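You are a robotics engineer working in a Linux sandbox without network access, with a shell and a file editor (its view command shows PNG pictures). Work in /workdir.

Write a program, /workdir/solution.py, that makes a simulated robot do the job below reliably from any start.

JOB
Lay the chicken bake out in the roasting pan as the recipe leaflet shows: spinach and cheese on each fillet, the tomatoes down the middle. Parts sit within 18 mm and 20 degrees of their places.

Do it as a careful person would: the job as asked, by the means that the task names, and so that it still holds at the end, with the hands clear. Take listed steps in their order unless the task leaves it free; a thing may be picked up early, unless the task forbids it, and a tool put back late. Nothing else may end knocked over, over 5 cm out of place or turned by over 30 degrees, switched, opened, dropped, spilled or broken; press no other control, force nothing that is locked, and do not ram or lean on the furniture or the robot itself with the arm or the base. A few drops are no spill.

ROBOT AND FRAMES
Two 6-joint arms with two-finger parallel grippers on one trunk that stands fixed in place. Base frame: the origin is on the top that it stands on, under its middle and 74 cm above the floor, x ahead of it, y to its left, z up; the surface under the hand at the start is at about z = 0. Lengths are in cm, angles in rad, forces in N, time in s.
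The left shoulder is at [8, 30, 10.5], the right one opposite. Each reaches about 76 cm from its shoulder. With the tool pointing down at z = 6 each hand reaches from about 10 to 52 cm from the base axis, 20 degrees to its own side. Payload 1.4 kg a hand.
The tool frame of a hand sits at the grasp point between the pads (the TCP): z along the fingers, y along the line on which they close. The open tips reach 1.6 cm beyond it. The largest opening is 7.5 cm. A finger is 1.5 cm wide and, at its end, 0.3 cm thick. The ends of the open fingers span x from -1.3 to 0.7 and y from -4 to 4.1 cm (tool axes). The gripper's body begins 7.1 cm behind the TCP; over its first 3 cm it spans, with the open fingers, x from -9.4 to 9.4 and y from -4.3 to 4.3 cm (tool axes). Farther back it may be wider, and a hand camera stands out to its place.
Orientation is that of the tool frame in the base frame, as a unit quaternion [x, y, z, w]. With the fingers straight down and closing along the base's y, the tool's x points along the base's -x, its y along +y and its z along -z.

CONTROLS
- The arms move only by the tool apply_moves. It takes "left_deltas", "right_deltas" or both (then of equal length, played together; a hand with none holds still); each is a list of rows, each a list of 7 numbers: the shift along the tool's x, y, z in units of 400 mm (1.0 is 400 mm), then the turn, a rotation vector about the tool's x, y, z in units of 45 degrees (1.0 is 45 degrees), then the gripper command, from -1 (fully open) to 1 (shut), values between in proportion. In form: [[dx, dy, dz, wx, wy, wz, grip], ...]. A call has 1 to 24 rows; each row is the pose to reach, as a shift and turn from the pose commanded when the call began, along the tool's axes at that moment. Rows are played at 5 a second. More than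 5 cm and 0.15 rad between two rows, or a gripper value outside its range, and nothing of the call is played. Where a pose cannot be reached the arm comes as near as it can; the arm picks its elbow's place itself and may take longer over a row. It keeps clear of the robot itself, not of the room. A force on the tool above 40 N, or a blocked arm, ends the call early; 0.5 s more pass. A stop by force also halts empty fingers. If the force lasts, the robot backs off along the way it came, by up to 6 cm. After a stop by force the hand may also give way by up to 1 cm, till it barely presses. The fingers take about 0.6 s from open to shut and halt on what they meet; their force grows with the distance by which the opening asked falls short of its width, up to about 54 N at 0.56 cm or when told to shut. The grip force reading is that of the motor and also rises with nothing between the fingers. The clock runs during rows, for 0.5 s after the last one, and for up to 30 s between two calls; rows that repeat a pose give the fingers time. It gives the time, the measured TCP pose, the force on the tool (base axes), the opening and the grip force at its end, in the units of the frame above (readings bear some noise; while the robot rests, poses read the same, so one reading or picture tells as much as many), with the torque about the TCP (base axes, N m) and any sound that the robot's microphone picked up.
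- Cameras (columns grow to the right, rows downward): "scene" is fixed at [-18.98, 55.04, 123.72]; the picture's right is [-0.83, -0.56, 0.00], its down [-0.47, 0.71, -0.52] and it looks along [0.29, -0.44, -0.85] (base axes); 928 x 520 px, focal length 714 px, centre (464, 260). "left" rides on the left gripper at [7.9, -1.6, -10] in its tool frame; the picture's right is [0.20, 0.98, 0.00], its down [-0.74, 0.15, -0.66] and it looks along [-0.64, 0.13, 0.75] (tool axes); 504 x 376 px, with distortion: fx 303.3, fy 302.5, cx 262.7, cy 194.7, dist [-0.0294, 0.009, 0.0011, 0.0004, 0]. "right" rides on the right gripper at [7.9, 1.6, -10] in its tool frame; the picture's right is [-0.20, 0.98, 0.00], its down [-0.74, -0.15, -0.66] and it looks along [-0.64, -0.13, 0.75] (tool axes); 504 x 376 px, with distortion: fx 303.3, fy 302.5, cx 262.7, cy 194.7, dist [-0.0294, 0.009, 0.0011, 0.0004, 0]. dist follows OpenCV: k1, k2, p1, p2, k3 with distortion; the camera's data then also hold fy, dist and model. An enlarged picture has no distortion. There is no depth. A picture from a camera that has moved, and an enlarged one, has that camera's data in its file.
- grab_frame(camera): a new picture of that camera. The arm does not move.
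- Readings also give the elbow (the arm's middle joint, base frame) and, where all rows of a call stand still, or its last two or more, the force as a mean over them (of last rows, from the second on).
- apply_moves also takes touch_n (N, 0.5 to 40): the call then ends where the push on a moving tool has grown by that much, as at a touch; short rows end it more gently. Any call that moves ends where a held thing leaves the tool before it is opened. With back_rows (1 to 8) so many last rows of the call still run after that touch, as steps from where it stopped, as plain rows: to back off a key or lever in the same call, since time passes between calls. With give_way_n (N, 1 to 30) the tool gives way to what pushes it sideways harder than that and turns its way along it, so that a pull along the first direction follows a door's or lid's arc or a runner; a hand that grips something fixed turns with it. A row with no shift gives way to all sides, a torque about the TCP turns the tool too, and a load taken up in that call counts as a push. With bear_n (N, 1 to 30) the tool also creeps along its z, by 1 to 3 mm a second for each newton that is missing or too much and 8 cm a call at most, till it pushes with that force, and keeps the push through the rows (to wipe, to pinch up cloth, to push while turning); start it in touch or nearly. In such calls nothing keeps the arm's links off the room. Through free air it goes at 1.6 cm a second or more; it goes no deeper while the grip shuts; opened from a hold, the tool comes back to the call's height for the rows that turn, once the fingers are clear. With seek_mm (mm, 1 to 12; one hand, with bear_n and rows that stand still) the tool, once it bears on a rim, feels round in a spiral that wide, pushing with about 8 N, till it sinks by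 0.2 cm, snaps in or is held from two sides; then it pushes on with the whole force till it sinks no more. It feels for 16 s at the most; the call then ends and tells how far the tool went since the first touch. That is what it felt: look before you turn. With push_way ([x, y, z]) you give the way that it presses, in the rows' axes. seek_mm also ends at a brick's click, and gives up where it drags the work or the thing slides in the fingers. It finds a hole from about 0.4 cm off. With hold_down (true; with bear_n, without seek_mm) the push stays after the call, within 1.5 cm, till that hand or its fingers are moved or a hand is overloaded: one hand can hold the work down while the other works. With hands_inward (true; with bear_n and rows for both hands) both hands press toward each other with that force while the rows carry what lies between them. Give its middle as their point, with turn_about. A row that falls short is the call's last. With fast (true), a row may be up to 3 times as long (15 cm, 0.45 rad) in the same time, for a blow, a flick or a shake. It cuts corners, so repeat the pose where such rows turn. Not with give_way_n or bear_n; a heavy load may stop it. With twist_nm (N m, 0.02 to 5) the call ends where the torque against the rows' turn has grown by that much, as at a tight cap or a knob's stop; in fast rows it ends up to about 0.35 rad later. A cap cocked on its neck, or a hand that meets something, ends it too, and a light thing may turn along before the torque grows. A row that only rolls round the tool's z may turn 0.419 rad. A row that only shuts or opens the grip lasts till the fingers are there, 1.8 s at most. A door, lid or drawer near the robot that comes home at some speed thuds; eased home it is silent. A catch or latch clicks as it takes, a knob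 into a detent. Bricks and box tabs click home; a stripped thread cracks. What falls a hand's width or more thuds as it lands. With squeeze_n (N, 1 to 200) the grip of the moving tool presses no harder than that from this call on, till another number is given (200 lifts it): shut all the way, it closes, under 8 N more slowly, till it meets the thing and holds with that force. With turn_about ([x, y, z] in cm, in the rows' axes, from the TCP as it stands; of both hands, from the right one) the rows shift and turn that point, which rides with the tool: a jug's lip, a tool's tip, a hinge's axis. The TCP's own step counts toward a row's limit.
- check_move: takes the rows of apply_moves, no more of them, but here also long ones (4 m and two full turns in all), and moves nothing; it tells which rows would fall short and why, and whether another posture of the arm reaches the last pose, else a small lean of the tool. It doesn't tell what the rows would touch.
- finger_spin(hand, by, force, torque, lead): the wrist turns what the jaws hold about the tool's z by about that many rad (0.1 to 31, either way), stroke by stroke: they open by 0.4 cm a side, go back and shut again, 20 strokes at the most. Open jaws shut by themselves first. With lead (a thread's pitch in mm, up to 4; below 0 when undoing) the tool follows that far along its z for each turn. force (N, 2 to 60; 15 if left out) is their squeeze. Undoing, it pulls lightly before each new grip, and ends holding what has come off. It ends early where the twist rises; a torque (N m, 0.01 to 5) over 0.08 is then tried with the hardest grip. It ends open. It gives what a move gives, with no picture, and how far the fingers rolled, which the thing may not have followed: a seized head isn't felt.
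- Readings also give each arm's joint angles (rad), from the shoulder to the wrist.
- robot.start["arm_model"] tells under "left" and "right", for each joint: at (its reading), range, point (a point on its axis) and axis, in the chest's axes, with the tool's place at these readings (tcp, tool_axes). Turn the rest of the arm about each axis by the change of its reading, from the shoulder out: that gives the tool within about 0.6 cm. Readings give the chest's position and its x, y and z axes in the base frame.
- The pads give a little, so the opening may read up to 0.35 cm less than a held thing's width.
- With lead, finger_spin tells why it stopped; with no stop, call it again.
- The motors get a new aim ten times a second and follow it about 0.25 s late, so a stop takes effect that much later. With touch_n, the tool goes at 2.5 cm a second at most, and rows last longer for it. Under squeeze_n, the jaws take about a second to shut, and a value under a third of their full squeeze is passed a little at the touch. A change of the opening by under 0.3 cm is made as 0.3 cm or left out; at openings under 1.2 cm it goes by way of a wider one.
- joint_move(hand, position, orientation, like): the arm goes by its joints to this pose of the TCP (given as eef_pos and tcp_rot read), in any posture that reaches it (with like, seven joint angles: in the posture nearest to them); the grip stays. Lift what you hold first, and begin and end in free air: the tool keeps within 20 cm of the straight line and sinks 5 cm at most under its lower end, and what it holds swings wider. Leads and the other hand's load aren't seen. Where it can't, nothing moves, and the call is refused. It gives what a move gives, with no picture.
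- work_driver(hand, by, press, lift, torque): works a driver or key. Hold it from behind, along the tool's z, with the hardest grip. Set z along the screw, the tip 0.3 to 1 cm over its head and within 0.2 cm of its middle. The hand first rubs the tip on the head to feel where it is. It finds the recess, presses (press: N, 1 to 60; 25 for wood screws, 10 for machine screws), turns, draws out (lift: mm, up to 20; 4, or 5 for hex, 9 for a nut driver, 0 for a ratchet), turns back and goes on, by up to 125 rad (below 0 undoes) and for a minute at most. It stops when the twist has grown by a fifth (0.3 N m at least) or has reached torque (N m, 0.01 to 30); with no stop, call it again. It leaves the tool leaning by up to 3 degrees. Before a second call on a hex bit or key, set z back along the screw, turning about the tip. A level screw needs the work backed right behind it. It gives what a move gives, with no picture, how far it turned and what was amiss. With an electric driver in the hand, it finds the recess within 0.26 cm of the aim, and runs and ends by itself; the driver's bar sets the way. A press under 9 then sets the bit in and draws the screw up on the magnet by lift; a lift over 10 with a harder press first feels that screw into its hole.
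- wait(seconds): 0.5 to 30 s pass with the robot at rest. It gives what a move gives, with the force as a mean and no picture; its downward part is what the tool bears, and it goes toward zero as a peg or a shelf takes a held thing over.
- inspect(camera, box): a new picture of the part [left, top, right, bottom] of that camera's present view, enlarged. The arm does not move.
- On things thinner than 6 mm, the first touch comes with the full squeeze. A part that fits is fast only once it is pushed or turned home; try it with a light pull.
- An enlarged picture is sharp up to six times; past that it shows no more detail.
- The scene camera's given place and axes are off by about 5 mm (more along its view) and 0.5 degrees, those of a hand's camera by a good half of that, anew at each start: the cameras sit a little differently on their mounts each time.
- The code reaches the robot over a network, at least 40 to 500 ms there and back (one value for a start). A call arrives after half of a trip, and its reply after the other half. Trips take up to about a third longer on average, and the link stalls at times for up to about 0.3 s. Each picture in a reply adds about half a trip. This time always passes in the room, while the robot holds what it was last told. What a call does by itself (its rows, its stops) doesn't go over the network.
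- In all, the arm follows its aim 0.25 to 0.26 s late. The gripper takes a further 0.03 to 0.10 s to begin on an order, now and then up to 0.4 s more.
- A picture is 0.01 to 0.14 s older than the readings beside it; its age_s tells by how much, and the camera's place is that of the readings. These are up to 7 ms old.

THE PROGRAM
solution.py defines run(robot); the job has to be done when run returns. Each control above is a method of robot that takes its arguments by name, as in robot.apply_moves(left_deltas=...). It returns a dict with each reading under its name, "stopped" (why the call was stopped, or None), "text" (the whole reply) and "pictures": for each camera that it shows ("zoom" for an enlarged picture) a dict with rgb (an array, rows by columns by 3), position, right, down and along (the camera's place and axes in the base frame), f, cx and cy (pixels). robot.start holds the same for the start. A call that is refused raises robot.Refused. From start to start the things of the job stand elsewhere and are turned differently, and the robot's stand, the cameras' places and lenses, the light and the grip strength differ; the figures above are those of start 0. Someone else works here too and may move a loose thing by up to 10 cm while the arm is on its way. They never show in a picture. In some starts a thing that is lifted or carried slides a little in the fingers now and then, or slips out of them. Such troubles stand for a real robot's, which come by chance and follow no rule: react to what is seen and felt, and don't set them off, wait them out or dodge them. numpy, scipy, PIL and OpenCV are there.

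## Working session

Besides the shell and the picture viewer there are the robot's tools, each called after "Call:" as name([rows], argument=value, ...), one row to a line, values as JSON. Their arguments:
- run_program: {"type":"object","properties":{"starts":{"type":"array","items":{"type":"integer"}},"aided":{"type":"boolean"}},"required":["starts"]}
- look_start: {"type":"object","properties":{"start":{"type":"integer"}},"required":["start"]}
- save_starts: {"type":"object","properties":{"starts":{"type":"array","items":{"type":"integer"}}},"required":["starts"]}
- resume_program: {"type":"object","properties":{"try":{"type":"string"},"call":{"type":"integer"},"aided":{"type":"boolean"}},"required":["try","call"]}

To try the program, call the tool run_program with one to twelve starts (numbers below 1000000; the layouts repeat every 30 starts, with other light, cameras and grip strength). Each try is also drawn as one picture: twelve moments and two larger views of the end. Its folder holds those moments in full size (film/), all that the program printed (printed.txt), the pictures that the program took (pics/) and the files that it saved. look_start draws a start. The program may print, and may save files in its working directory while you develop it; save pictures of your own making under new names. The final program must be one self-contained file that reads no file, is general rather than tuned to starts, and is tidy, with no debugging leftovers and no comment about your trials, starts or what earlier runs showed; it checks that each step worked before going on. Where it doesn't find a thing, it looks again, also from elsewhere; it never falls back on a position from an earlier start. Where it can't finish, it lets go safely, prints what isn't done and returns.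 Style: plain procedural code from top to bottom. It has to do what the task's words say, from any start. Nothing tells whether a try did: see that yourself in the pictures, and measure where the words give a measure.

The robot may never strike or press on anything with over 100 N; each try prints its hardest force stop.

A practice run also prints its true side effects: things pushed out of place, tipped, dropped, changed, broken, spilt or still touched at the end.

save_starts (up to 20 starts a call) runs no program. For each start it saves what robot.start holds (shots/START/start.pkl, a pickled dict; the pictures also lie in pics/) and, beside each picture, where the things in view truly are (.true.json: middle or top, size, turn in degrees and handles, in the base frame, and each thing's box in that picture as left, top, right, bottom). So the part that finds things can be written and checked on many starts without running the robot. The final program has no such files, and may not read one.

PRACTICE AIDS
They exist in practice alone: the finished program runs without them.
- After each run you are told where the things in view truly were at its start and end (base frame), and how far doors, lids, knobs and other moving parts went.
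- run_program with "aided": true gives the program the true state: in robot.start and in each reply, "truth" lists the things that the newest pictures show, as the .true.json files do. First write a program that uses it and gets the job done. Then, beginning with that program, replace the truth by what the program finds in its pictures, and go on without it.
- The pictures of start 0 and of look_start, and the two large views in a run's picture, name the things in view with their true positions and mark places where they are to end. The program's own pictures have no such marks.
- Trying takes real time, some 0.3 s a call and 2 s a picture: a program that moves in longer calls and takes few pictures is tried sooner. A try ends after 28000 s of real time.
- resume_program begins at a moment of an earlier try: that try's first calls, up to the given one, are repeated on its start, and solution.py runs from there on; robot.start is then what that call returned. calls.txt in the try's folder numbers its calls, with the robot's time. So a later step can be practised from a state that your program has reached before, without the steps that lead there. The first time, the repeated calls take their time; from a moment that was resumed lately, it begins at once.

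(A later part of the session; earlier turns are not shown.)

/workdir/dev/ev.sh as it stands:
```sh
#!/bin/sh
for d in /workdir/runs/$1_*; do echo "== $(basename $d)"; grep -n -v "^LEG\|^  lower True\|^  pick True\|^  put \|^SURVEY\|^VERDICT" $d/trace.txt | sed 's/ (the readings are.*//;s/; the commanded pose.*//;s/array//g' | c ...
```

Call:
run_program(starts=[20,6,50,36], aided=true)

```text
start 20: the program ran to its end; ended at 1737 s after 1256 calls; force stops 0; side effects: none; picture: runs/022_start20/film.png
truly, at the start (base frame, cm): foil-lined roasting pan middle [34.0, -5.2, 2.0], turned -86.0 degrees; raw chicken fillet middle [41.6, 28.8, 1.5], turned -1.0 degrees; spinach portion middle [47.3, -30.3, 1.2], turned -90.0 degrees; mozzarella round middle [47.3, -37.7, 1.2], turned -90.0 degrees; red cherry tomato middle [33.9, -44.7, 1.7], turned -90.0 degrees; raw chicken fillet middle [42.1, 19.8, 1.5], turned -173.0 degrees; spinach portion middle [40.6, -30.3, 1.2], turned -40.0 degrees; cheddar round middle [33.9, -37.7, 1.2], turned -90.0 degrees; yellow cherry tomato middle [45.9, -47.9, 1.7], turned -25.0 degrees; raw chicken fillet middle [26.0, 29.1, 1.5], turned 124.0 degrees; spinach portion middle [33.9, -30.3, 1.2], turned 10.0 degrees; cheddar round middle [10.0, -46.5, 0.8], turned -136.0 degrees; yellow cherry tomato middle [40.6, -44.7, 1.7], turned -90.0 degrees; raw chicken fillet middle [28.5, 19.2, 1.5], turned 179.0 degrees; spinach portion middle [27.2, -30.3, 1.2], turned 60.0 degrees; mozzarella round middle [40.6, -37.7, 1.2], turned -90.0 degrees
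truly, at the end (base frame, cm): foil-lined roasting pan middle [34.0, -5.2, 2.0], turned -86.0 degrees; raw chicken fillet middle [39.2, 1.8, 1.5], turned -86.0 degrees; spinach portion middle [28.3, 0.9, 3.4], turned -3.0 degrees; mozzarella round middle [28.9, -12.1, 5.0], turned -42.0 degrees; red cherry tomato middle [33.6, 4.7, 1.7], turned -66.0 degrees; raw chicken fillet middle [28.8, -12.1, 1.5], turned -87.0 degrees; spinach portion middle [40.3, -11.3, 3.4], turned 22.0 degrees; cheddar round middle [40.3, -11.2, 5.0], turned -49.0 degrees; yellow cherry tomato middle [34.1, -8.7, 1.7], turned 79.0 degrees; raw chicken fillet middle [28.1, 1.0, 1.5], turned -87.0 degrees; spinach portion middle [28.6, -11.8, 3.4], turned 51.0 degrees; cheddar round middle [28.4, 1.0, 5.0], turned 8.0 degrees; yellow cherry tomato middle [33.8, -1.9, 1.7], turned -33.0 degrees; raw chicken fillet middle [39.8, -11.4, 1.5], turned -87.0 degrees; spinach portion middle [39.2, 1.8, 3.4], turned 36.0 degrees; mozzarella round middle [39.0, 2.0, 5.0], turned 70.0 degrees
The chicken bake is laid out.
VERDICT ['red tomato unlisted'] worst 0.5 cm 1 deg {'survey': 2, 'leg': 18, 'relay': 2, 'stop': 1, 'new': 1, 'adrift': 1} fz 8 cpu 186

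start 6: the program ran to its end; ended at 1716 s after 1251 calls; force stops 0; side effects: none; picture: runs/022_start6/film.png
truly, at the start (base frame, cm): foil-lined roasting pan middle [28.9, -2.5, 2.0], turned -173.0 degrees; raw chicken fillet middle [40.8, 29.3, 1.5], turned 0.0 degrees; spinach portion middle [47.3, -30.3, 1.2], turned -90.0 degrees; mozzarella round middle [47.3, -37.7, 1.2], turned -90.0 degrees; red cherry tomato middle [33.9, -44.7, 1.7], turned -90.0 degrees; raw chicken fillet middle [41.5, 20.3, 1.5], turned -172.0 degrees; spinach portion middle [40.6, -30.3, 1.2], turned -40.0 degrees; cheddar round middle [27.5, -41.3, 1.2], turned 135.0 degrees; yellow cherry tomato middle [47.3, -44.7, 1.7], turned -90.0 degrees; raw chicken fillet middle [27.3, 28.3, 1.5], turned 8.0 degrees; spinach portion middle [33.9, -30.3, 1.2], turned 10.0 degrees; cheddar round middle [18.5, -37.6, 0.8], turned -8.0 degrees; yellow cherry tomato middle [40.6, -44.7, 1.7], turned -90.0 degrees; raw chicken fillet middle [27.9, 19.3, 1.5], turned -180.0 degrees; spinach portion middle [27.2, -30.3, 1.2], turned 60.0 degrees; mozzarella round middle [37.8, -38.5, 1.2], turned -24.0 degrees
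truly, at the end (base frame, cm): foil-lined roasting pan middle [28.9, -2.5, 2.0], turned -173.0 degrees; raw chicken fillet middle [34.9, 3.6, 1.5], turned -174.0 degrees; spinach portion middle [35.3, 3.7, 3.4], turned 12.0 degrees; red cherry tomato middle [38.6, -1.3, 1.7], turned 37.0 degrees; raw chicken fillet middle [35.7, -7.3, 1.5], turned -174.0 degrees; spinach portion middle [23.3, -8.7, 3.4], turned 8.0 degrees; cheddar round middle [23.6, -8.6, 5.0], turned -145.0 degrees; raw chicken fillet middle [23.1, -8.9, 1.5], turned -172.0 degrees; cheddar round middle [35.3, 3.6, 5.0], turned 24.0 degrees; yellow cherry tomato middle [32.3, -2.1, 1.7], turned -10.0 degrees; spinach portion middle [36.1, -7.2, 3.4], turned 92.0 degrees; mozzarella round middle [36.8, -7.1, 5.0], turned 24.0 degrees; red cherry tomato middle [19.1, -4.0, 1.7], turned 179.0 degrees; steel tray middle [37.3, -37.5, 0.6], turned -90.0 degrees; white tray middle [34.4, 24.3, 0.6], turned -86.0 degrees
The chicken bake is laid out.
VERDICT ['red tomato unlisted'] worst 0.8 cm 1 deg {'survey': 2, 'leg': 18, 'relay': 1, 'nopick': 1, 'slid': 1, 'stop': 1, 'new': 1, 'adrift': 1} fz 3 cpu 183

start 50: the program ran to its end; ended at 2423 s after 1712 calls; force stops 0; side effects: none; picture: runs/022_start50/film.png
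truly, at the start (base frame, cm): foil-lined roasting pan middle [34.0, -5.2, 2.0], turned -86.0 degrees; raw chicken fillet middle [41.6, 28.8, 1.5], turned -1.0 degrees; spinach portion middle [47.3, -30.3, 1.2], turned -90.0 degrees; mozzarella round middle [47.3, -37.7, 1.2], turned -90.0 degrees; red cherry tomato middle [33.9, -44.7, 1.7], turned -90.0 degrees; raw chicken fillet middle [42.1, 19.8, 1.5], turned -173.0 degrees; spinach portion middle [40.6, -30.3, 1.2], turned -40.0 degrees; cheddar round middle [33.9, -37.7, 1.2], turned -90.0 degrees; yellow cherry tomato middle [45.9, -47.9, 1.7], turned -25.0 degrees; raw chicken fillet middle [26.0, 29.1, 1.5], turned 124.0 degrees; spinach portion middle [33.9, -30.3, 1.2], turned 10.0 degrees; yellow cherry tomato middle [40.6, -44.7, 1.7], turned -90.0 degrees; raw chicken fillet middle [28.5, 19.2, 1.5], turned 179.0 degrees; spinach portion middle [27.2, -30.3, 1.2], turned 60.0 degrees; mozzarella round middle [40.6, -37.7, 1.2], turned -90.0 degrees; red cherry tomato middle [24.5, -43.8, 1.7], turned -119.0 degrees
truly, at the end (base frame, cm): foil-lined roasting pan middle [34.0, -5.2, 2.0], turned -86.0 degrees; raw chicken fillet middle [29.2, -11.7, 1.5], turned -86.0 degrees; spinach portion middle [28.4, 1.2, 3.4], turned 9.0 degrees; mozzarella round middle [29.3, -11.7, 5.0], turned -39.0 degrees; raw chicken fillet middle [28.2, 1.1, 1.5], turned -87.0 degrees; spinach portion middle [39.0, 1.9, 3.4], turned 96.0 degrees; cheddar round middle [39.9, -11.3, 5.0], turned -49.0 degrees; yellow cherry tomato middle [34.2, -8.5, 1.7], turned 71.0 degrees; raw chicken fillet middle [39.1, 1.8, 1.5], turned -87.0 degrees; spinach portion middle [29.3, -11.5, 3.4], turned 50.0 degrees; cheddar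 round middle [28.3, 1.1, 5.0], turned 7.0 degrees; yellow cherry tomato middle [33.7, -1.8, 1.7], turned -33.0 degrees; raw chicken fillet middle [39.8, -11.4, 1.5], turned -87.0 degrees; spinach portion middle [39.6, -11.3, 3.4], turned 91.0 degrees; mozzarella round middle [38.7, 2.1, 5.0], turned 71.0 degrees; red cherry tomato middle [34.8, -14.8, 1.7], turned -54.0 degrees
The chicken bake is laid out.
VERDICT OK worst 0.7 cm 1 deg {'survey': 4, 'leg': 20, 'relay': 1, 'gone': 1, 'nopick': 2} fz 9 cpu 268

start 36: the program ran to its end; ended at 1842 s after 1415 calls; force stops 0; side effects: none; picture: runs/022_start36/film.png
truly, at the start (base frame, cm): foil-lined roasting pan middle [28.9, -2.5, 2.0], turned -173.0 degrees; raw chicken fillet middle [40.8, 29.3, 1.5], turned 0.0 degrees; spinach portion middle [47.3, -30.3, 1.2], turned -90.0 degrees; mozzarella round middle [47.3, -37.7, 1.2], turned -90.0 degrees; red cherry tomato middle [33.9, -44.7, 1.7], turned -90.0 degrees; raw chicken fillet middle [41.5, 20.3, 1.5], turned -172.0 degrees; spinach portion middle [40.6, -30.3, 1.2], turned -40.0 degrees; cheddar round middle [27.5, -41.3, 1.2], turned 135.0 degrees; yellow cherry tomato middle [47.3, -44.7, 1.7], turned -90.0 degrees; raw chicken fillet middle [27.3, 28.3, 1.5], turned 8.0 degrees; spinach portion middle [33.9, -30.3, 1.2], turned 10.0 degrees; cheddar round middle [18.5, -37.6, 0.8], turned -8.0 degrees; yellow cherry tomato middle [40.6, -44.7, 1.7], turned -90.0 degrees; raw chicken fillet middle [27.9, 19.3, 1.5], turned -180.0 degrees; spinach portion middle [27.2, -30.3, 1.2], turned 60.0 degrees; mozzarella round middle [37.8, -38.5, 1.2], turned -24.0 degrees
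truly, at the end (base frame, cm): foil-lined roasting pan middle [28.9, -2.5, 2.0], turned -173.0 degrees; raw chicken fillet middle [34.3, 3.7, 1.5], turned -174.0 degrees; spinach portion middle [34.4, 3.8, 3.4], turned 2.0 degrees; mozzarella round middle [22.0, 2.2, 5.0], turned -16.0 degrees; red cherry tomato middle [38.7, -1.3, 1.7], turned 37.0 degrees; raw chicken fillet middle [36.1, -7.1, 1.5], turned -172.0 degrees; spinach portion middle [23.3, -8.6, 3.4], turned 16.0 degrees; cheddar round middle [23.4, -8.7, 5.0], turned -145.0 degrees; yellow cherry tomato middle [25.6, -2.6, 1.7], turned 30.0 degrees; raw chicken fillet middle [22.8, -8.8, 1.5], turned -172.0 degrees; spinach portion middle [22.0, 2.2, 3.4], turned 74.0 degrees; cheddar round middle [34.5, 3.8, 5.0], turned 25.0 degrees; yellow cherry tomato middle [32.2, -2.3, 1.7], turned -2.0 degrees; raw chicken fillet middle [21.8, 1.9, 1.5], turned -173.0 degrees; spinach portion middle [36.2, -7.0, 3.4], turned 92.0 degrees; mozzarella round middle [36.2, -7.0, 5.0], turned 23.0 degrees
The chicken bake is laid out.
VERDICT ['red tomato unlisted'] worst 0.4 cm 1 deg {'survey': 3, 'leg': 17, 'relay': 1, 'stop': 1, 'adrift': 1, 'slid': 1} fz 6 cpu 220
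```

```bash
cd /workdir; sh dev/ev.sh 022 2>&1 | cut -c1-220 | head -80
```

```text
== 022_start20
25:  !! call 431 apply_moves stopped in row 5 (right hand): the held thing left the tool
26:  LOOK call 435 gone [] new [('fillet', ([ 28.9 , -12.04,   0.41,   4.76]), '[0.1 0.1 0. ] -0')] stale False []
29:  ADRIFT call 441 right
== 022_start36
20:  !! call 370 apply_moves stopped in row 10 (left hand): the held thing left the tool
21:  LOOK call 374 gone [] new [] stale True []
22:  LOOK call 376 gone [] new [] stale True []
24:  ADRIFT call 378 left
29:  SLID [-0.31  0.    0.41]
== 022_start50
3:  LOOK call 219 gone [('fillet', ([41.61, 28.98,  0.39, -0.02]), '[ 5.8 -0.7 -0. ] 2')] new [] stale True []
4:  pick False gap 7.2 seen 0 err [ 5.8 -0.7 -0. ] 2
37:  LOOK call 745 gone [] new [] stale True ['topping tray']
38:  pick False gap 7.47 seen 1 err [-0.1 -0.  -0.1]
== 022_start6
5:  SLID [-0.16 -0.    0.69]
25:  !! call 415 apply_moves stopped in row 8 (right hand): the held thing left the tool
26:  LOOK call 420 gone [] new [('fillet', ([31.93,  0.44,  0.43,  4.05]), '[-0.1  0.   0. ] 1')] stale False []
27:  pick False gap 5.78 seen 1 err [-0.2 -0.1  0. ] 1
29:  ADRIFT call 422 right
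```

```bash
cd /workdir && cat src/e_job.py
```

```text
# ---------------------------------------------------------------- moving and looking

SQUEEZE = 4.0  # N; soft food keeps a dent from about 7

# Sweeps of the right arm, mirrored for the left: first joint in degrees, then the other five.
SWEEPS = [((-10, 15, 40, 65), (0.25, 1.5, 1.36, 0.0, 0.0)),
          ((70, 46, 22, -2, -26, -50), (-0.35, 1.55, 1.4, 0.25, -1.8)),
          ((-85, -60, -35, -10, 15, 40, 65), (-0.35, 1.75, 1.4, -0.2, 1.35)),
          ((0, -20, -40, -60, -80), (-0.35, 1.75, 1.4, 0.25, 1.35))]


def send(robot, world, hand, postures, insist=False):
    """One call with a row for each posture. False if the arm did not get to the last one.

    Rows that would fall short are played only if the caller insists. Such rows, like a stop, change
    the commanded pose that later rows count from, so the arm is then adrift.
    """
    origin, axes = forward(hand, world['aim'][hand])
    place, rot = forward(hand, np.array(postures))
    grip = 1.0 if world['held'][hand] else 1 - 2 * world['gap'][hand] / WIDE_OPEN
    turns = Rotation.from_matrix(axes.T @ rot).as_rotvec()
    rows = np.c_[(place - origin) @ axes / 40, turns / (np.pi / 4), np.full(len(place), grip)]
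    deltas = {hand + '_deltas': rows.tolist()}
    try:
        short = 'fall short' in robot.check_move(**deltas)['text']
        if short and not insist:
            return False
        world['reply'] = robot.apply_moves(**deltas, squeeze_n=SQUEEZE)
    except robot.Refused:
        return False
    q = read_joints(hand, world['reply'])
    at, axes = forward(hand, q)
    astray = np.linalg.norm(at - place[-1]) > 1.6 or np.linalg.norm(axes - rot[-1]) > 0.1
    if world['reply']['stopped'] or short or astray:
        world['aim'][hand], world['adrift'][hand] = q, True
        return False
    world['aim'][hand] = postures[-1]
    return True


def play(robot, world, hand, postures, step=4.0, insist=False):
    """Move the arm through the postures, easing in and out. False if it did not get there."""
    path = joint_path([world['aim'][hand], *postures])
    place, rot = forward(hand, path)
    shift = np.linalg.norm(np.diff(place, axis=0), axis=1)
    angle = Rotation.from_matrix(np.swapaxes(rot[:-1], 1, 2) @ rot[1:]).magnitude()
    rows = np.r_[0, np.cumsum(np.maximum(shift / step, angle / 0.13))]
    calls = int(rows[-1] / 14) + 1
    time = np.linspace(0, 1, int(1.5 * rows[-1] / calls) + 4)[1:]
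    for k in range(calls):
        marks = (k + time ** 2 * (3 - 2 * time)) * rows[-1] / calls
        postures = np.stack([np.interp(marks, rows, joint) for joint in path.T], 1)
        if not send(robot, world, hand, postures, insist):
            return False
    return True


def set_gap(robot, world, hand, gap):
    world['gap'][hand] = min(gap, WIDE_OPEN)
    send(robot, world, hand, [world['aim'][hand]] * 4, insist=True)


def let_go(robot, world, hand, gap):
    world['held'][hand], world['slid'] = None, np.zeros(3)
    set_gap(robot, world, hand, gap)


def open_wide(robot, world, hand):
    if not world['held'][hand] and world['gap'][hand] < WIDE_OPEN:
        set_gap(robot, world, hand, WIDE_OPEN)


def settle(robot, world, hand):
    """Wait until the soft joints have stopped swinging."""
    for _ in range(6):
        before = read_joints(hand, world['reply'])
        world['reply'] = robot.wait(seconds=0.5)
        if abs(read_joints(hand, world['reply']) - before).max() < 0.0035:
            return


def regain_aim(robot, world, hand):
    """After a stop, command the present posture outright, so that rows start from a known pose."""
    q = np.clip(world['aim'][hand], JOINT_LOW + JOINT_MARGIN, JOINT_HIGH - JOINT_MARGIN)
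    place, rot = forward(hand, q)
    try:
        world['reply'] = robot.joint_move(hand=hand, position=place.tolist(),
                                          orientation=Rotation.from_matrix(rot).as_quat().tolist(),
                                          like=list(world['reply'][hand + '_joint angles']))
    except robot.Refused:
        return
    world['aim'][hand], world['adrift'][hand] = q, False


def move_freely(robot, world, hand, goal):
    """Bring the arm through free air to a posture, by a wider way where one is barred."""
    for margin in (1.5, 3.0, 4.5):
        if world['adrift'][hand]:
            rise(robot, world, hand)
            regain_aim(robot, world, hand)
        if play(robot, world, hand, route(world, hand, goal, margin)):
            return True
        if world['reply']['stopped']:
            break
    return False


def travel(robot, world, hand, goal):
    """Park the other arm, then bring this one to a posture. False if either did not get there."""
    other = HANDS[1 - HANDS.index(hand)]
    parked = abs(world['aim'][other] - PARKED[other]).max() < 0.1
    parked = parked or move_freely(robot, world, other, PARKED[other])
    return parked and move_freely(robot, world, hand, goal)


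def take_view(robot, world, hand):
    """A hand's view once the arm is still. Fingers that have lost their piece are opened."""
    settle(robot, world, hand)
    if world['held'][hand] and not is_holding(world, hand):
        let_go(robot, world, hand, world['gap'][hand] + SPARE)
    return make_view(world, hand, robot.grab_frame(camera=hand)['pictures'][hand])


def survey(robot, world):
    """Sweep both cameras over the table, each time from other angles, and find everything on it."""
    first, views = world['surveys'] == 0, []
    offset = (0, -10, 6, -5)[world['surveys'] % 4]
    for hand in HANDS:
        travel(robot, world, hand, drawn_in(hand, world['aim'][hand]))
        open_wide(robot, world, hand)
        mirror = [SIDE[hand], 1, 1, 1, SIDE[hand], SIDE[hand]]
        for angles, rest in SWEEPS:
            for angle in angles:
                travel(robot, world, hand, np.r_[np.radians(angle + offset), rest] * mirror)
                views.append(take_view(robot, world, hand))
        travel(robot, world, hand, PARKED[hand])
        if first:
            calibrate_mount(world, hand, [view for view in views if view['hand'] == hand])
    observe_table(world, views)
    world.update(stale=False, surveys=world['surveys'] + 1, idle=world['idle'] + 1,
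                 counted=min(count_pieces(world, *PIECES), len(PLACES)),
                 sway=dict.fromkeys(HANDS, np.zeros(6)))


def look(robot, world, hand):
    """Take a picture from here. A survey is due if a vessel has moved or a piece is lost."""
    view, held = take_view(robot, world, hand), world['held'][hand]
    if held and held['name'] == 'fillet':
        observe_held_fillet(world, view)
    in_place = observe_near(world, view)
    if count_pieces(world, *PIECES) < world['counted'] or not in_place:
        world['stale'] = world['idle'] < 3


def carry_level(world):
    """The height at which the fingertips pass over everything in the pan and on the trays."""
    tops = [pose_of(world, thing)[2] + HEIGHT[thing['name']] for thing in world['things']]
    return max([HEIGHT['pan'], *tops]) + 2.5


def look_at(robot, world, hand, grasp, farther=0.0):
    """Look at a grasp from back along its fingers. False if the arm did not get there."""
    place, rot = grasp
    tips = place + TIP * rot[:, 2]
    back = max(6.0, (carry_level(world) - tips[2]) / -rot[2, 2]) + farther
    options = np.array([posture(world, hand, place - (back + extra) * rot[:, 2], rot, tips)
                        for extra in np.arange(0, 10, 0.5)])
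    at, axes = true_tool(world, hand, options)
    spare = np.minimum((at + TIP * axes[..., 2])[:, 2] + 0.2 - carry_level(world),
                       self_room(world, hand, options, WIDE_OPEN) - 1.5)
    arrived = travel(robot, world, hand, options[np.minimum(spare, 0).argmax()])
    if arrived:
        open_wide(robot, world, hand)
    look(robot, world, hand)
    return arrived


def over(world, hand, grasp, height):
    """The posture at a height over a grasp, on the way up from it."""
    place, rot = grasp
    return posture(world, hand, place + height * way_up(hand, place, rot), rot)


def way_down(world, hand, grasp, lowest):
    """Postures from the carrying level down to a little over a grasp."""
    top = max(carry_level(world) + TIP - grasp[0][2], 2.5)
    return [over(world, hand, grasp, height) for height in np.linspace(top, lowest, 5)]


def hover(robot, world, hand, grasp, height):
    """Come down to a height over a grasp and look. False if the arm did not get there."""
    line = way_down(world, hand, grasp, height)
    arrived = travel(robot, world, hand, line[0]) and play(robot, world, hand, line[1:], 1.5)
    look(robot, world, hand)
    return arrived


def lower(robot, world, hand, grasp):
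    """Go on down to the grasp, making up for the soft joints' lag. True if it got there."""
    height = tool_now(world, hand)[0][2] - grasp[0][2]
    path = [over(world, hand, grasp, height), over(world, hand, grasp, 0)]
    target = forward(hand, path[-1])[0]
    for step in range(4):
        q = read_joints(hand, world['reply'])
        miss = forward(hand, q)[0] - target
        aims = np.clip(np.array(path) + world['aim'][hand] - q, JOINT_LOW, JOINT_HIGH)
        beyond = forward(hand, aims[-1])[0] - target
        close = np.linalg.norm(miss[:2]) < 0.22 and -0.15 < miss[2] < 0.2
        pressing = step > 0 and (beyond[2] < -0.6 or np.linalg.norm(beyond[:2]) > 1.2)
        if close or pressing or step == 3:
            break
        if not play(robot, world, hand, aims, 0.6):
            return False
        settle(robot, world, hand)
        path = path[-1:]
    return np.linalg.norm(miss[:2]) < 0.6 and miss[2] < 0.7


def followed(grasp, before, after):
    """The grasp moved along with a small change in its piece's pose; None for a large change."""
    shift, yaw = after[:3] - before[:3], wrap(after[3] - before[3])
    small = np.linalg.norm(shift * [1, 1, 0.5]) < 1 and abs(yaw) < 0.15
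    return (grasp[0] + shift, turn(2, yaw) @ grasp[1]) if small else None


def tool_now(world, hand):
    """The tool's true pose at the latest readings."""
    return true_tool(world, hand, read_joints(hand, world['reply']) + world['sway'][hand])


def sink(robot, world, hand):
    """Lower the held piece straight down onto whatever is under it."""
    place, rot = true_tool(world, hand, world['aim'][hand])
    points = held_points(world, hand) @ rot.T + place
    drop = (points[:, 2] - relief(world)[0][cells(points)]).min()
    line = [posture(world, hand, place - [0, 0, down], rot) for down in np.linspace(0, drop, 5)]
    play(robot, world, hand, line, 0.6, insist=True)


def rise(robot, world, hand):
    """Lift the tool to the carrying level."""
    here = true_tool(world, hand, world['aim'][hand] + world['sway'][hand])
    play(robot, world, hand, way_down(world, hand, here, 0.7)[::-1], 1.5, insist=True)


# ---------------------------------------------------------------- the places in the pan

def nominal_pose(world, spot):
    """The pose on the pan's floor of a spot in the pan's frame."""
    pan = pose_of(world, things_named(world, 'pan')[0])
    return np.r_[to_table(pan, np.array(spot, float)), FLOOR, pan[3]]


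def goal_pose(world, name, spot):
    """Where to set a piece down for a place of the recipe; None while its support is missing."""
    if not things_named(world, 'pan'):
        return None
    pose = nominal_pose(world, spot)
    if name in UNDER:
        base = piece_at(world, UNDER[name], spot)
        if base is None:
            return None
        under = pose_of(world, base)
        pose[:3] = *(0.6 * under[:2] + 0.4 * pose[:2]), under[2] + HEIGHT[base['name']]
    return pose


def piece_at(world, name, spot):
    """The piece that sits well at a place of the recipe, or None. A new one has to sit better."""
    goal = goal_pose(world, name, spot)
    if goal is None:
        return None
    strict = (name, spot) not in world['passed'] and world['attempts'][name, spot] < 3
    distance, angle = (0.8, np.radians(10)) if strict else (1.45, np.radians(16))
    for piece in things_named(world, name):
        pose = pose_of(world, piece)
        near = np.linalg.norm(pose[:2] - nominal_pose(world, spot)[:2]) < distance
        straight = name != 'fillet' or abs(wrap(pose[3] - goal[3])) < angle
        if near and straight and abs(pose[2] - goal[2]) < 0.9:
            return piece
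    return None


def open_places(world):
    """The places still empty in the first step of the recipe that has any."""
    world['passed'] = {place for place in PLACES if piece_at(world, *place)}
    steps = [[place for place in step if place not in world['passed']] for step in RECIPE]
    return next((step for step in steps if step), [])


def next_leg(world, places):
    """A leg toward one of the open places, or else one that clears the way, or else None."""
    placed = [piece_at(world, *place) for place in PLACES]
    loose = [piece for piece in things_named(world, *PIECES) if piece not in placed]
    goals = [(place, goal_pose(world, *place)) for place in places]
    goals = [(place, goal, occupants(world, place[0], goal))
             for place, goal in goals if goal is not None]
    in_the_way = []
    for place, goal, there in sorted(goals, key=lambda g: -len(g[2])):
        pieces = [piece for piece in loose if piece['name'] == place[0]]
        ready = [piece for piece in pieces if not load_on(world, piece) and there in ([], [piece])]
        leg = plan_move(world, ready, goal, place) if ready else None
        if leg:
            return leg
        in_the_way += there
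        for pose in [goal] + [pose_of(world, piece) for piece in pieces] if pieces else []:
            in_the_way += [other for other in loose
                           if other['name'] != place[0] and covers(world, other, pose, -6)]
    for piece in in_the_way:
        while piece['name'] in PIECES and load_on(world, piece):
            piece = load_on(world, piece)[0]
        if piece in loose:
            room = free_room(world, [piece])
            take = hold_options(world, room, piece['name'], pose_of(world, piece))[0]
            pose, ways = plan_putting_by(world, piece['name'], take, room)
            if pose is not None:
                return make_leg(piece, pose, ways)
    return None


# ---------------------------------------------------------------- picking and placing

def is_holding(world, hand):
    """Whether the fingers stand as far apart as their piece is wide."""
    held, gap = world['held'][hand], world['reply'][hand + '_finger_gap']
    return bool(held) and abs(gap + 0.15 - WIDTH[held['name']]) < 0.8


def back_off(robot, world, hand, grasp):
    """Give up a grasp that did not work, so that another one is chosen next time."""
    world['baulked'].append((hand, *grasp))
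    rise(robot, world, hand)


def close_on(robot, world, hand, piece):
    """Shut the fingers gently on a piece. False, with them open again, if they did not get it."""
    name, gap = piece['name'], world['gap'][hand]
    world['held'][hand] = {'name': name, 'pose': pose_of(world, piece),
                           'grasp': tool_now(world, hand)}
    world['gap'][hand] = WIDTH[name]
    send(robot, world, hand, [world['aim'][hand]] * 8, insist=True)
    if not is_holding(world, hand):
        let_go(robot, world, hand, gap)
    return bool(world['held'][hand])


def pick(robot, world, leg):
    """Look at the leg's piece, take it and lift it. True if the hand then holds it."""
    hand, piece = leg['hand'], leg['piece']
    name, pose = piece['name'], pose_of(world, piece)
    grasp = planned_grasp(world, free_room(world, [piece]), leg, pose)
    for farther in (0, 4):
        if not look_at(robot, world, hand, grasp, farther):
            back_off(robot, world, hand, grasp)
            return False
        if world['stale'] or piece not in world['things']:
            return False
        if piece['seen']:
            break
    turned, pose = abs(wrap(pose_of(world, piece)[3] - pose[3])) > 1, pose_of(world, piece)
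    room = free_room(world, [piece])
    grasp = planned_grasp(world, room, leg, pose)
    if grasp is None or turned or load_on(world, piece):
        return False
    set_gap(robot, world, hand, widest_gap(world, hand, room, name, grasp))
    arrived = hover(robot, world, hand, grasp, HEIGHT[name] + 0.7)
    exact = piece in world['things'] and followed(grasp, pose, pose_of(world, piece))
    if arrived and not exact:
        rise(robot, world, hand)
        return False
    world['idle'] = 0
    if not (arrived and lower(robot, world, hand, exact) and close_on(robot, world, hand, piece)):
        back_off(robot, world, hand, grasp)
        return False
    world['things'].remove(piece)
    leg['from'] = pose_of(world, piece), exact
    rise(robot, world, hand)
    settle(robot, world, hand)
    if not is_holding(world, hand):
        look(robot, world, hand)
        return False
    return True


def landing(world, leg):
    """Pose and grasp for setting the held piece down: the leg's end, or where there is room."""
    name, room = leg['piece']['name'], free_room(world)
    pose = goal_pose(world, *leg['place']) if leg['place'] else leg['to']
    if pose is None or occupants(world, name, pose) or not planned_grasp(world, room, leg, pose):
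        take = np.full((len(HANDS), len(GRIPS), 1 + (name == 'fillet')), np.inf)
        take[leg['way']] = 0
        pose = plan_putting_by(world, name, take, room)[0]
        leg.update(place=None, to=pose)
    return leg['from'] if pose is None else (pose, planned_grasp(world, room, leg, pose))


def bring_down(robot, world, leg):
    """One try at bringing the held piece down at its landing. Its pose and grasp there, or None."""
    hand = leg['hand']
    if world['stale']:
        survey(robot, world)
    before, grasp = landing(world, leg)
    if is_holding(world, hand):
        look_at(robot, world, hand, grasp)
    pose, grasp = landing(world, leg)
    changed = world['stale'] or np.linalg.norm(pose[:2] - before[:2]) > 3
    if changed or not is_holding(world, hand):
        return None
    slid = world['slid']
    arrived = hover(robot, world, hand, grasp, 1.4)
    after, slide = landing(world, leg)[0], grasp[1] @ (world['slid'] - slid)
    exact = not world['stale'] and followed(grasp, pose, after - [*slide, 0])
    if not is_holding(world, hand) or (arrived and not exact):
        rise(robot, world, hand)
        return None
    if arrived and lower(robot, world, hand, (exact[0] + [0, 0, 0.15], exact[1])):
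        return after, exact
    back_off(robot, world, hand, grasp)
    return None


def put_down(robot, world, leg):
    """Carry the held piece to the leg's end, or failing that put it by, and look at it there."""
    hand, piece = leg['hand'], leg['piece']
    world['attempts'][leg['place']] += 1
    for tries in range(8):
        if tries == 4:
            leg.update(place=None, to=None)
        landed = bring_down(robot, world, leg)
        if not is_holding(world, hand):
            look(robot, world, hand)
            return
        if landed:
            break
    else:
        sink(robot, world, hand)
        let_go(robot, world, hand, world['gap'][hand] + SPARE)
        rise(robot, world, hand)
        world['stale'] = True
        return
    pose, grasp = landed
    let_go(robot, world, hand, widest_gap(world, hand, free_room(world), piece['name'], grasp))
    world['idle'] = 0
    world['things'].append(piece)
    reset_thing(world, piece, pose)
    rise(robot, world, hand)
    for farther in (0, 4):
        look_at(robot, world, hand, grasp, farther)
        if piece['seen'] or piece not in world['things']:
            break


# ---------------------------------------------------------------- the job

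def lay_out(robot, world):
    """Fill the recipe's places step by step, until a survey of the table finds them all right."""
    for _ in range(70):
        if world['stale']:
            survey(robot, world)
        places = open_places(world)
        leg = next_leg(world, places)
        if leg:
            if pick(robot, world, leg):
                put_down(robot, world, leg)
        elif world['idle'] >= (4 if places else 1):
            return
        else:
            world['stale'] = True


def run(robot):
    """Lay the bake out, take the hands clear, and tell what is not done."""
    world = new_world(robot.start)
    lay_out(robot, world)
    for hand in HANDS:
        travel(robot, world, hand, PARKED[hand])
    undone = [f'{name} at {spot}' for name, spot in PLACES if not piece_at(world, name, spot)]
    print('Not done: ' + ', '.join(undone) if undone else 'The chicken bake is laid out.')
```

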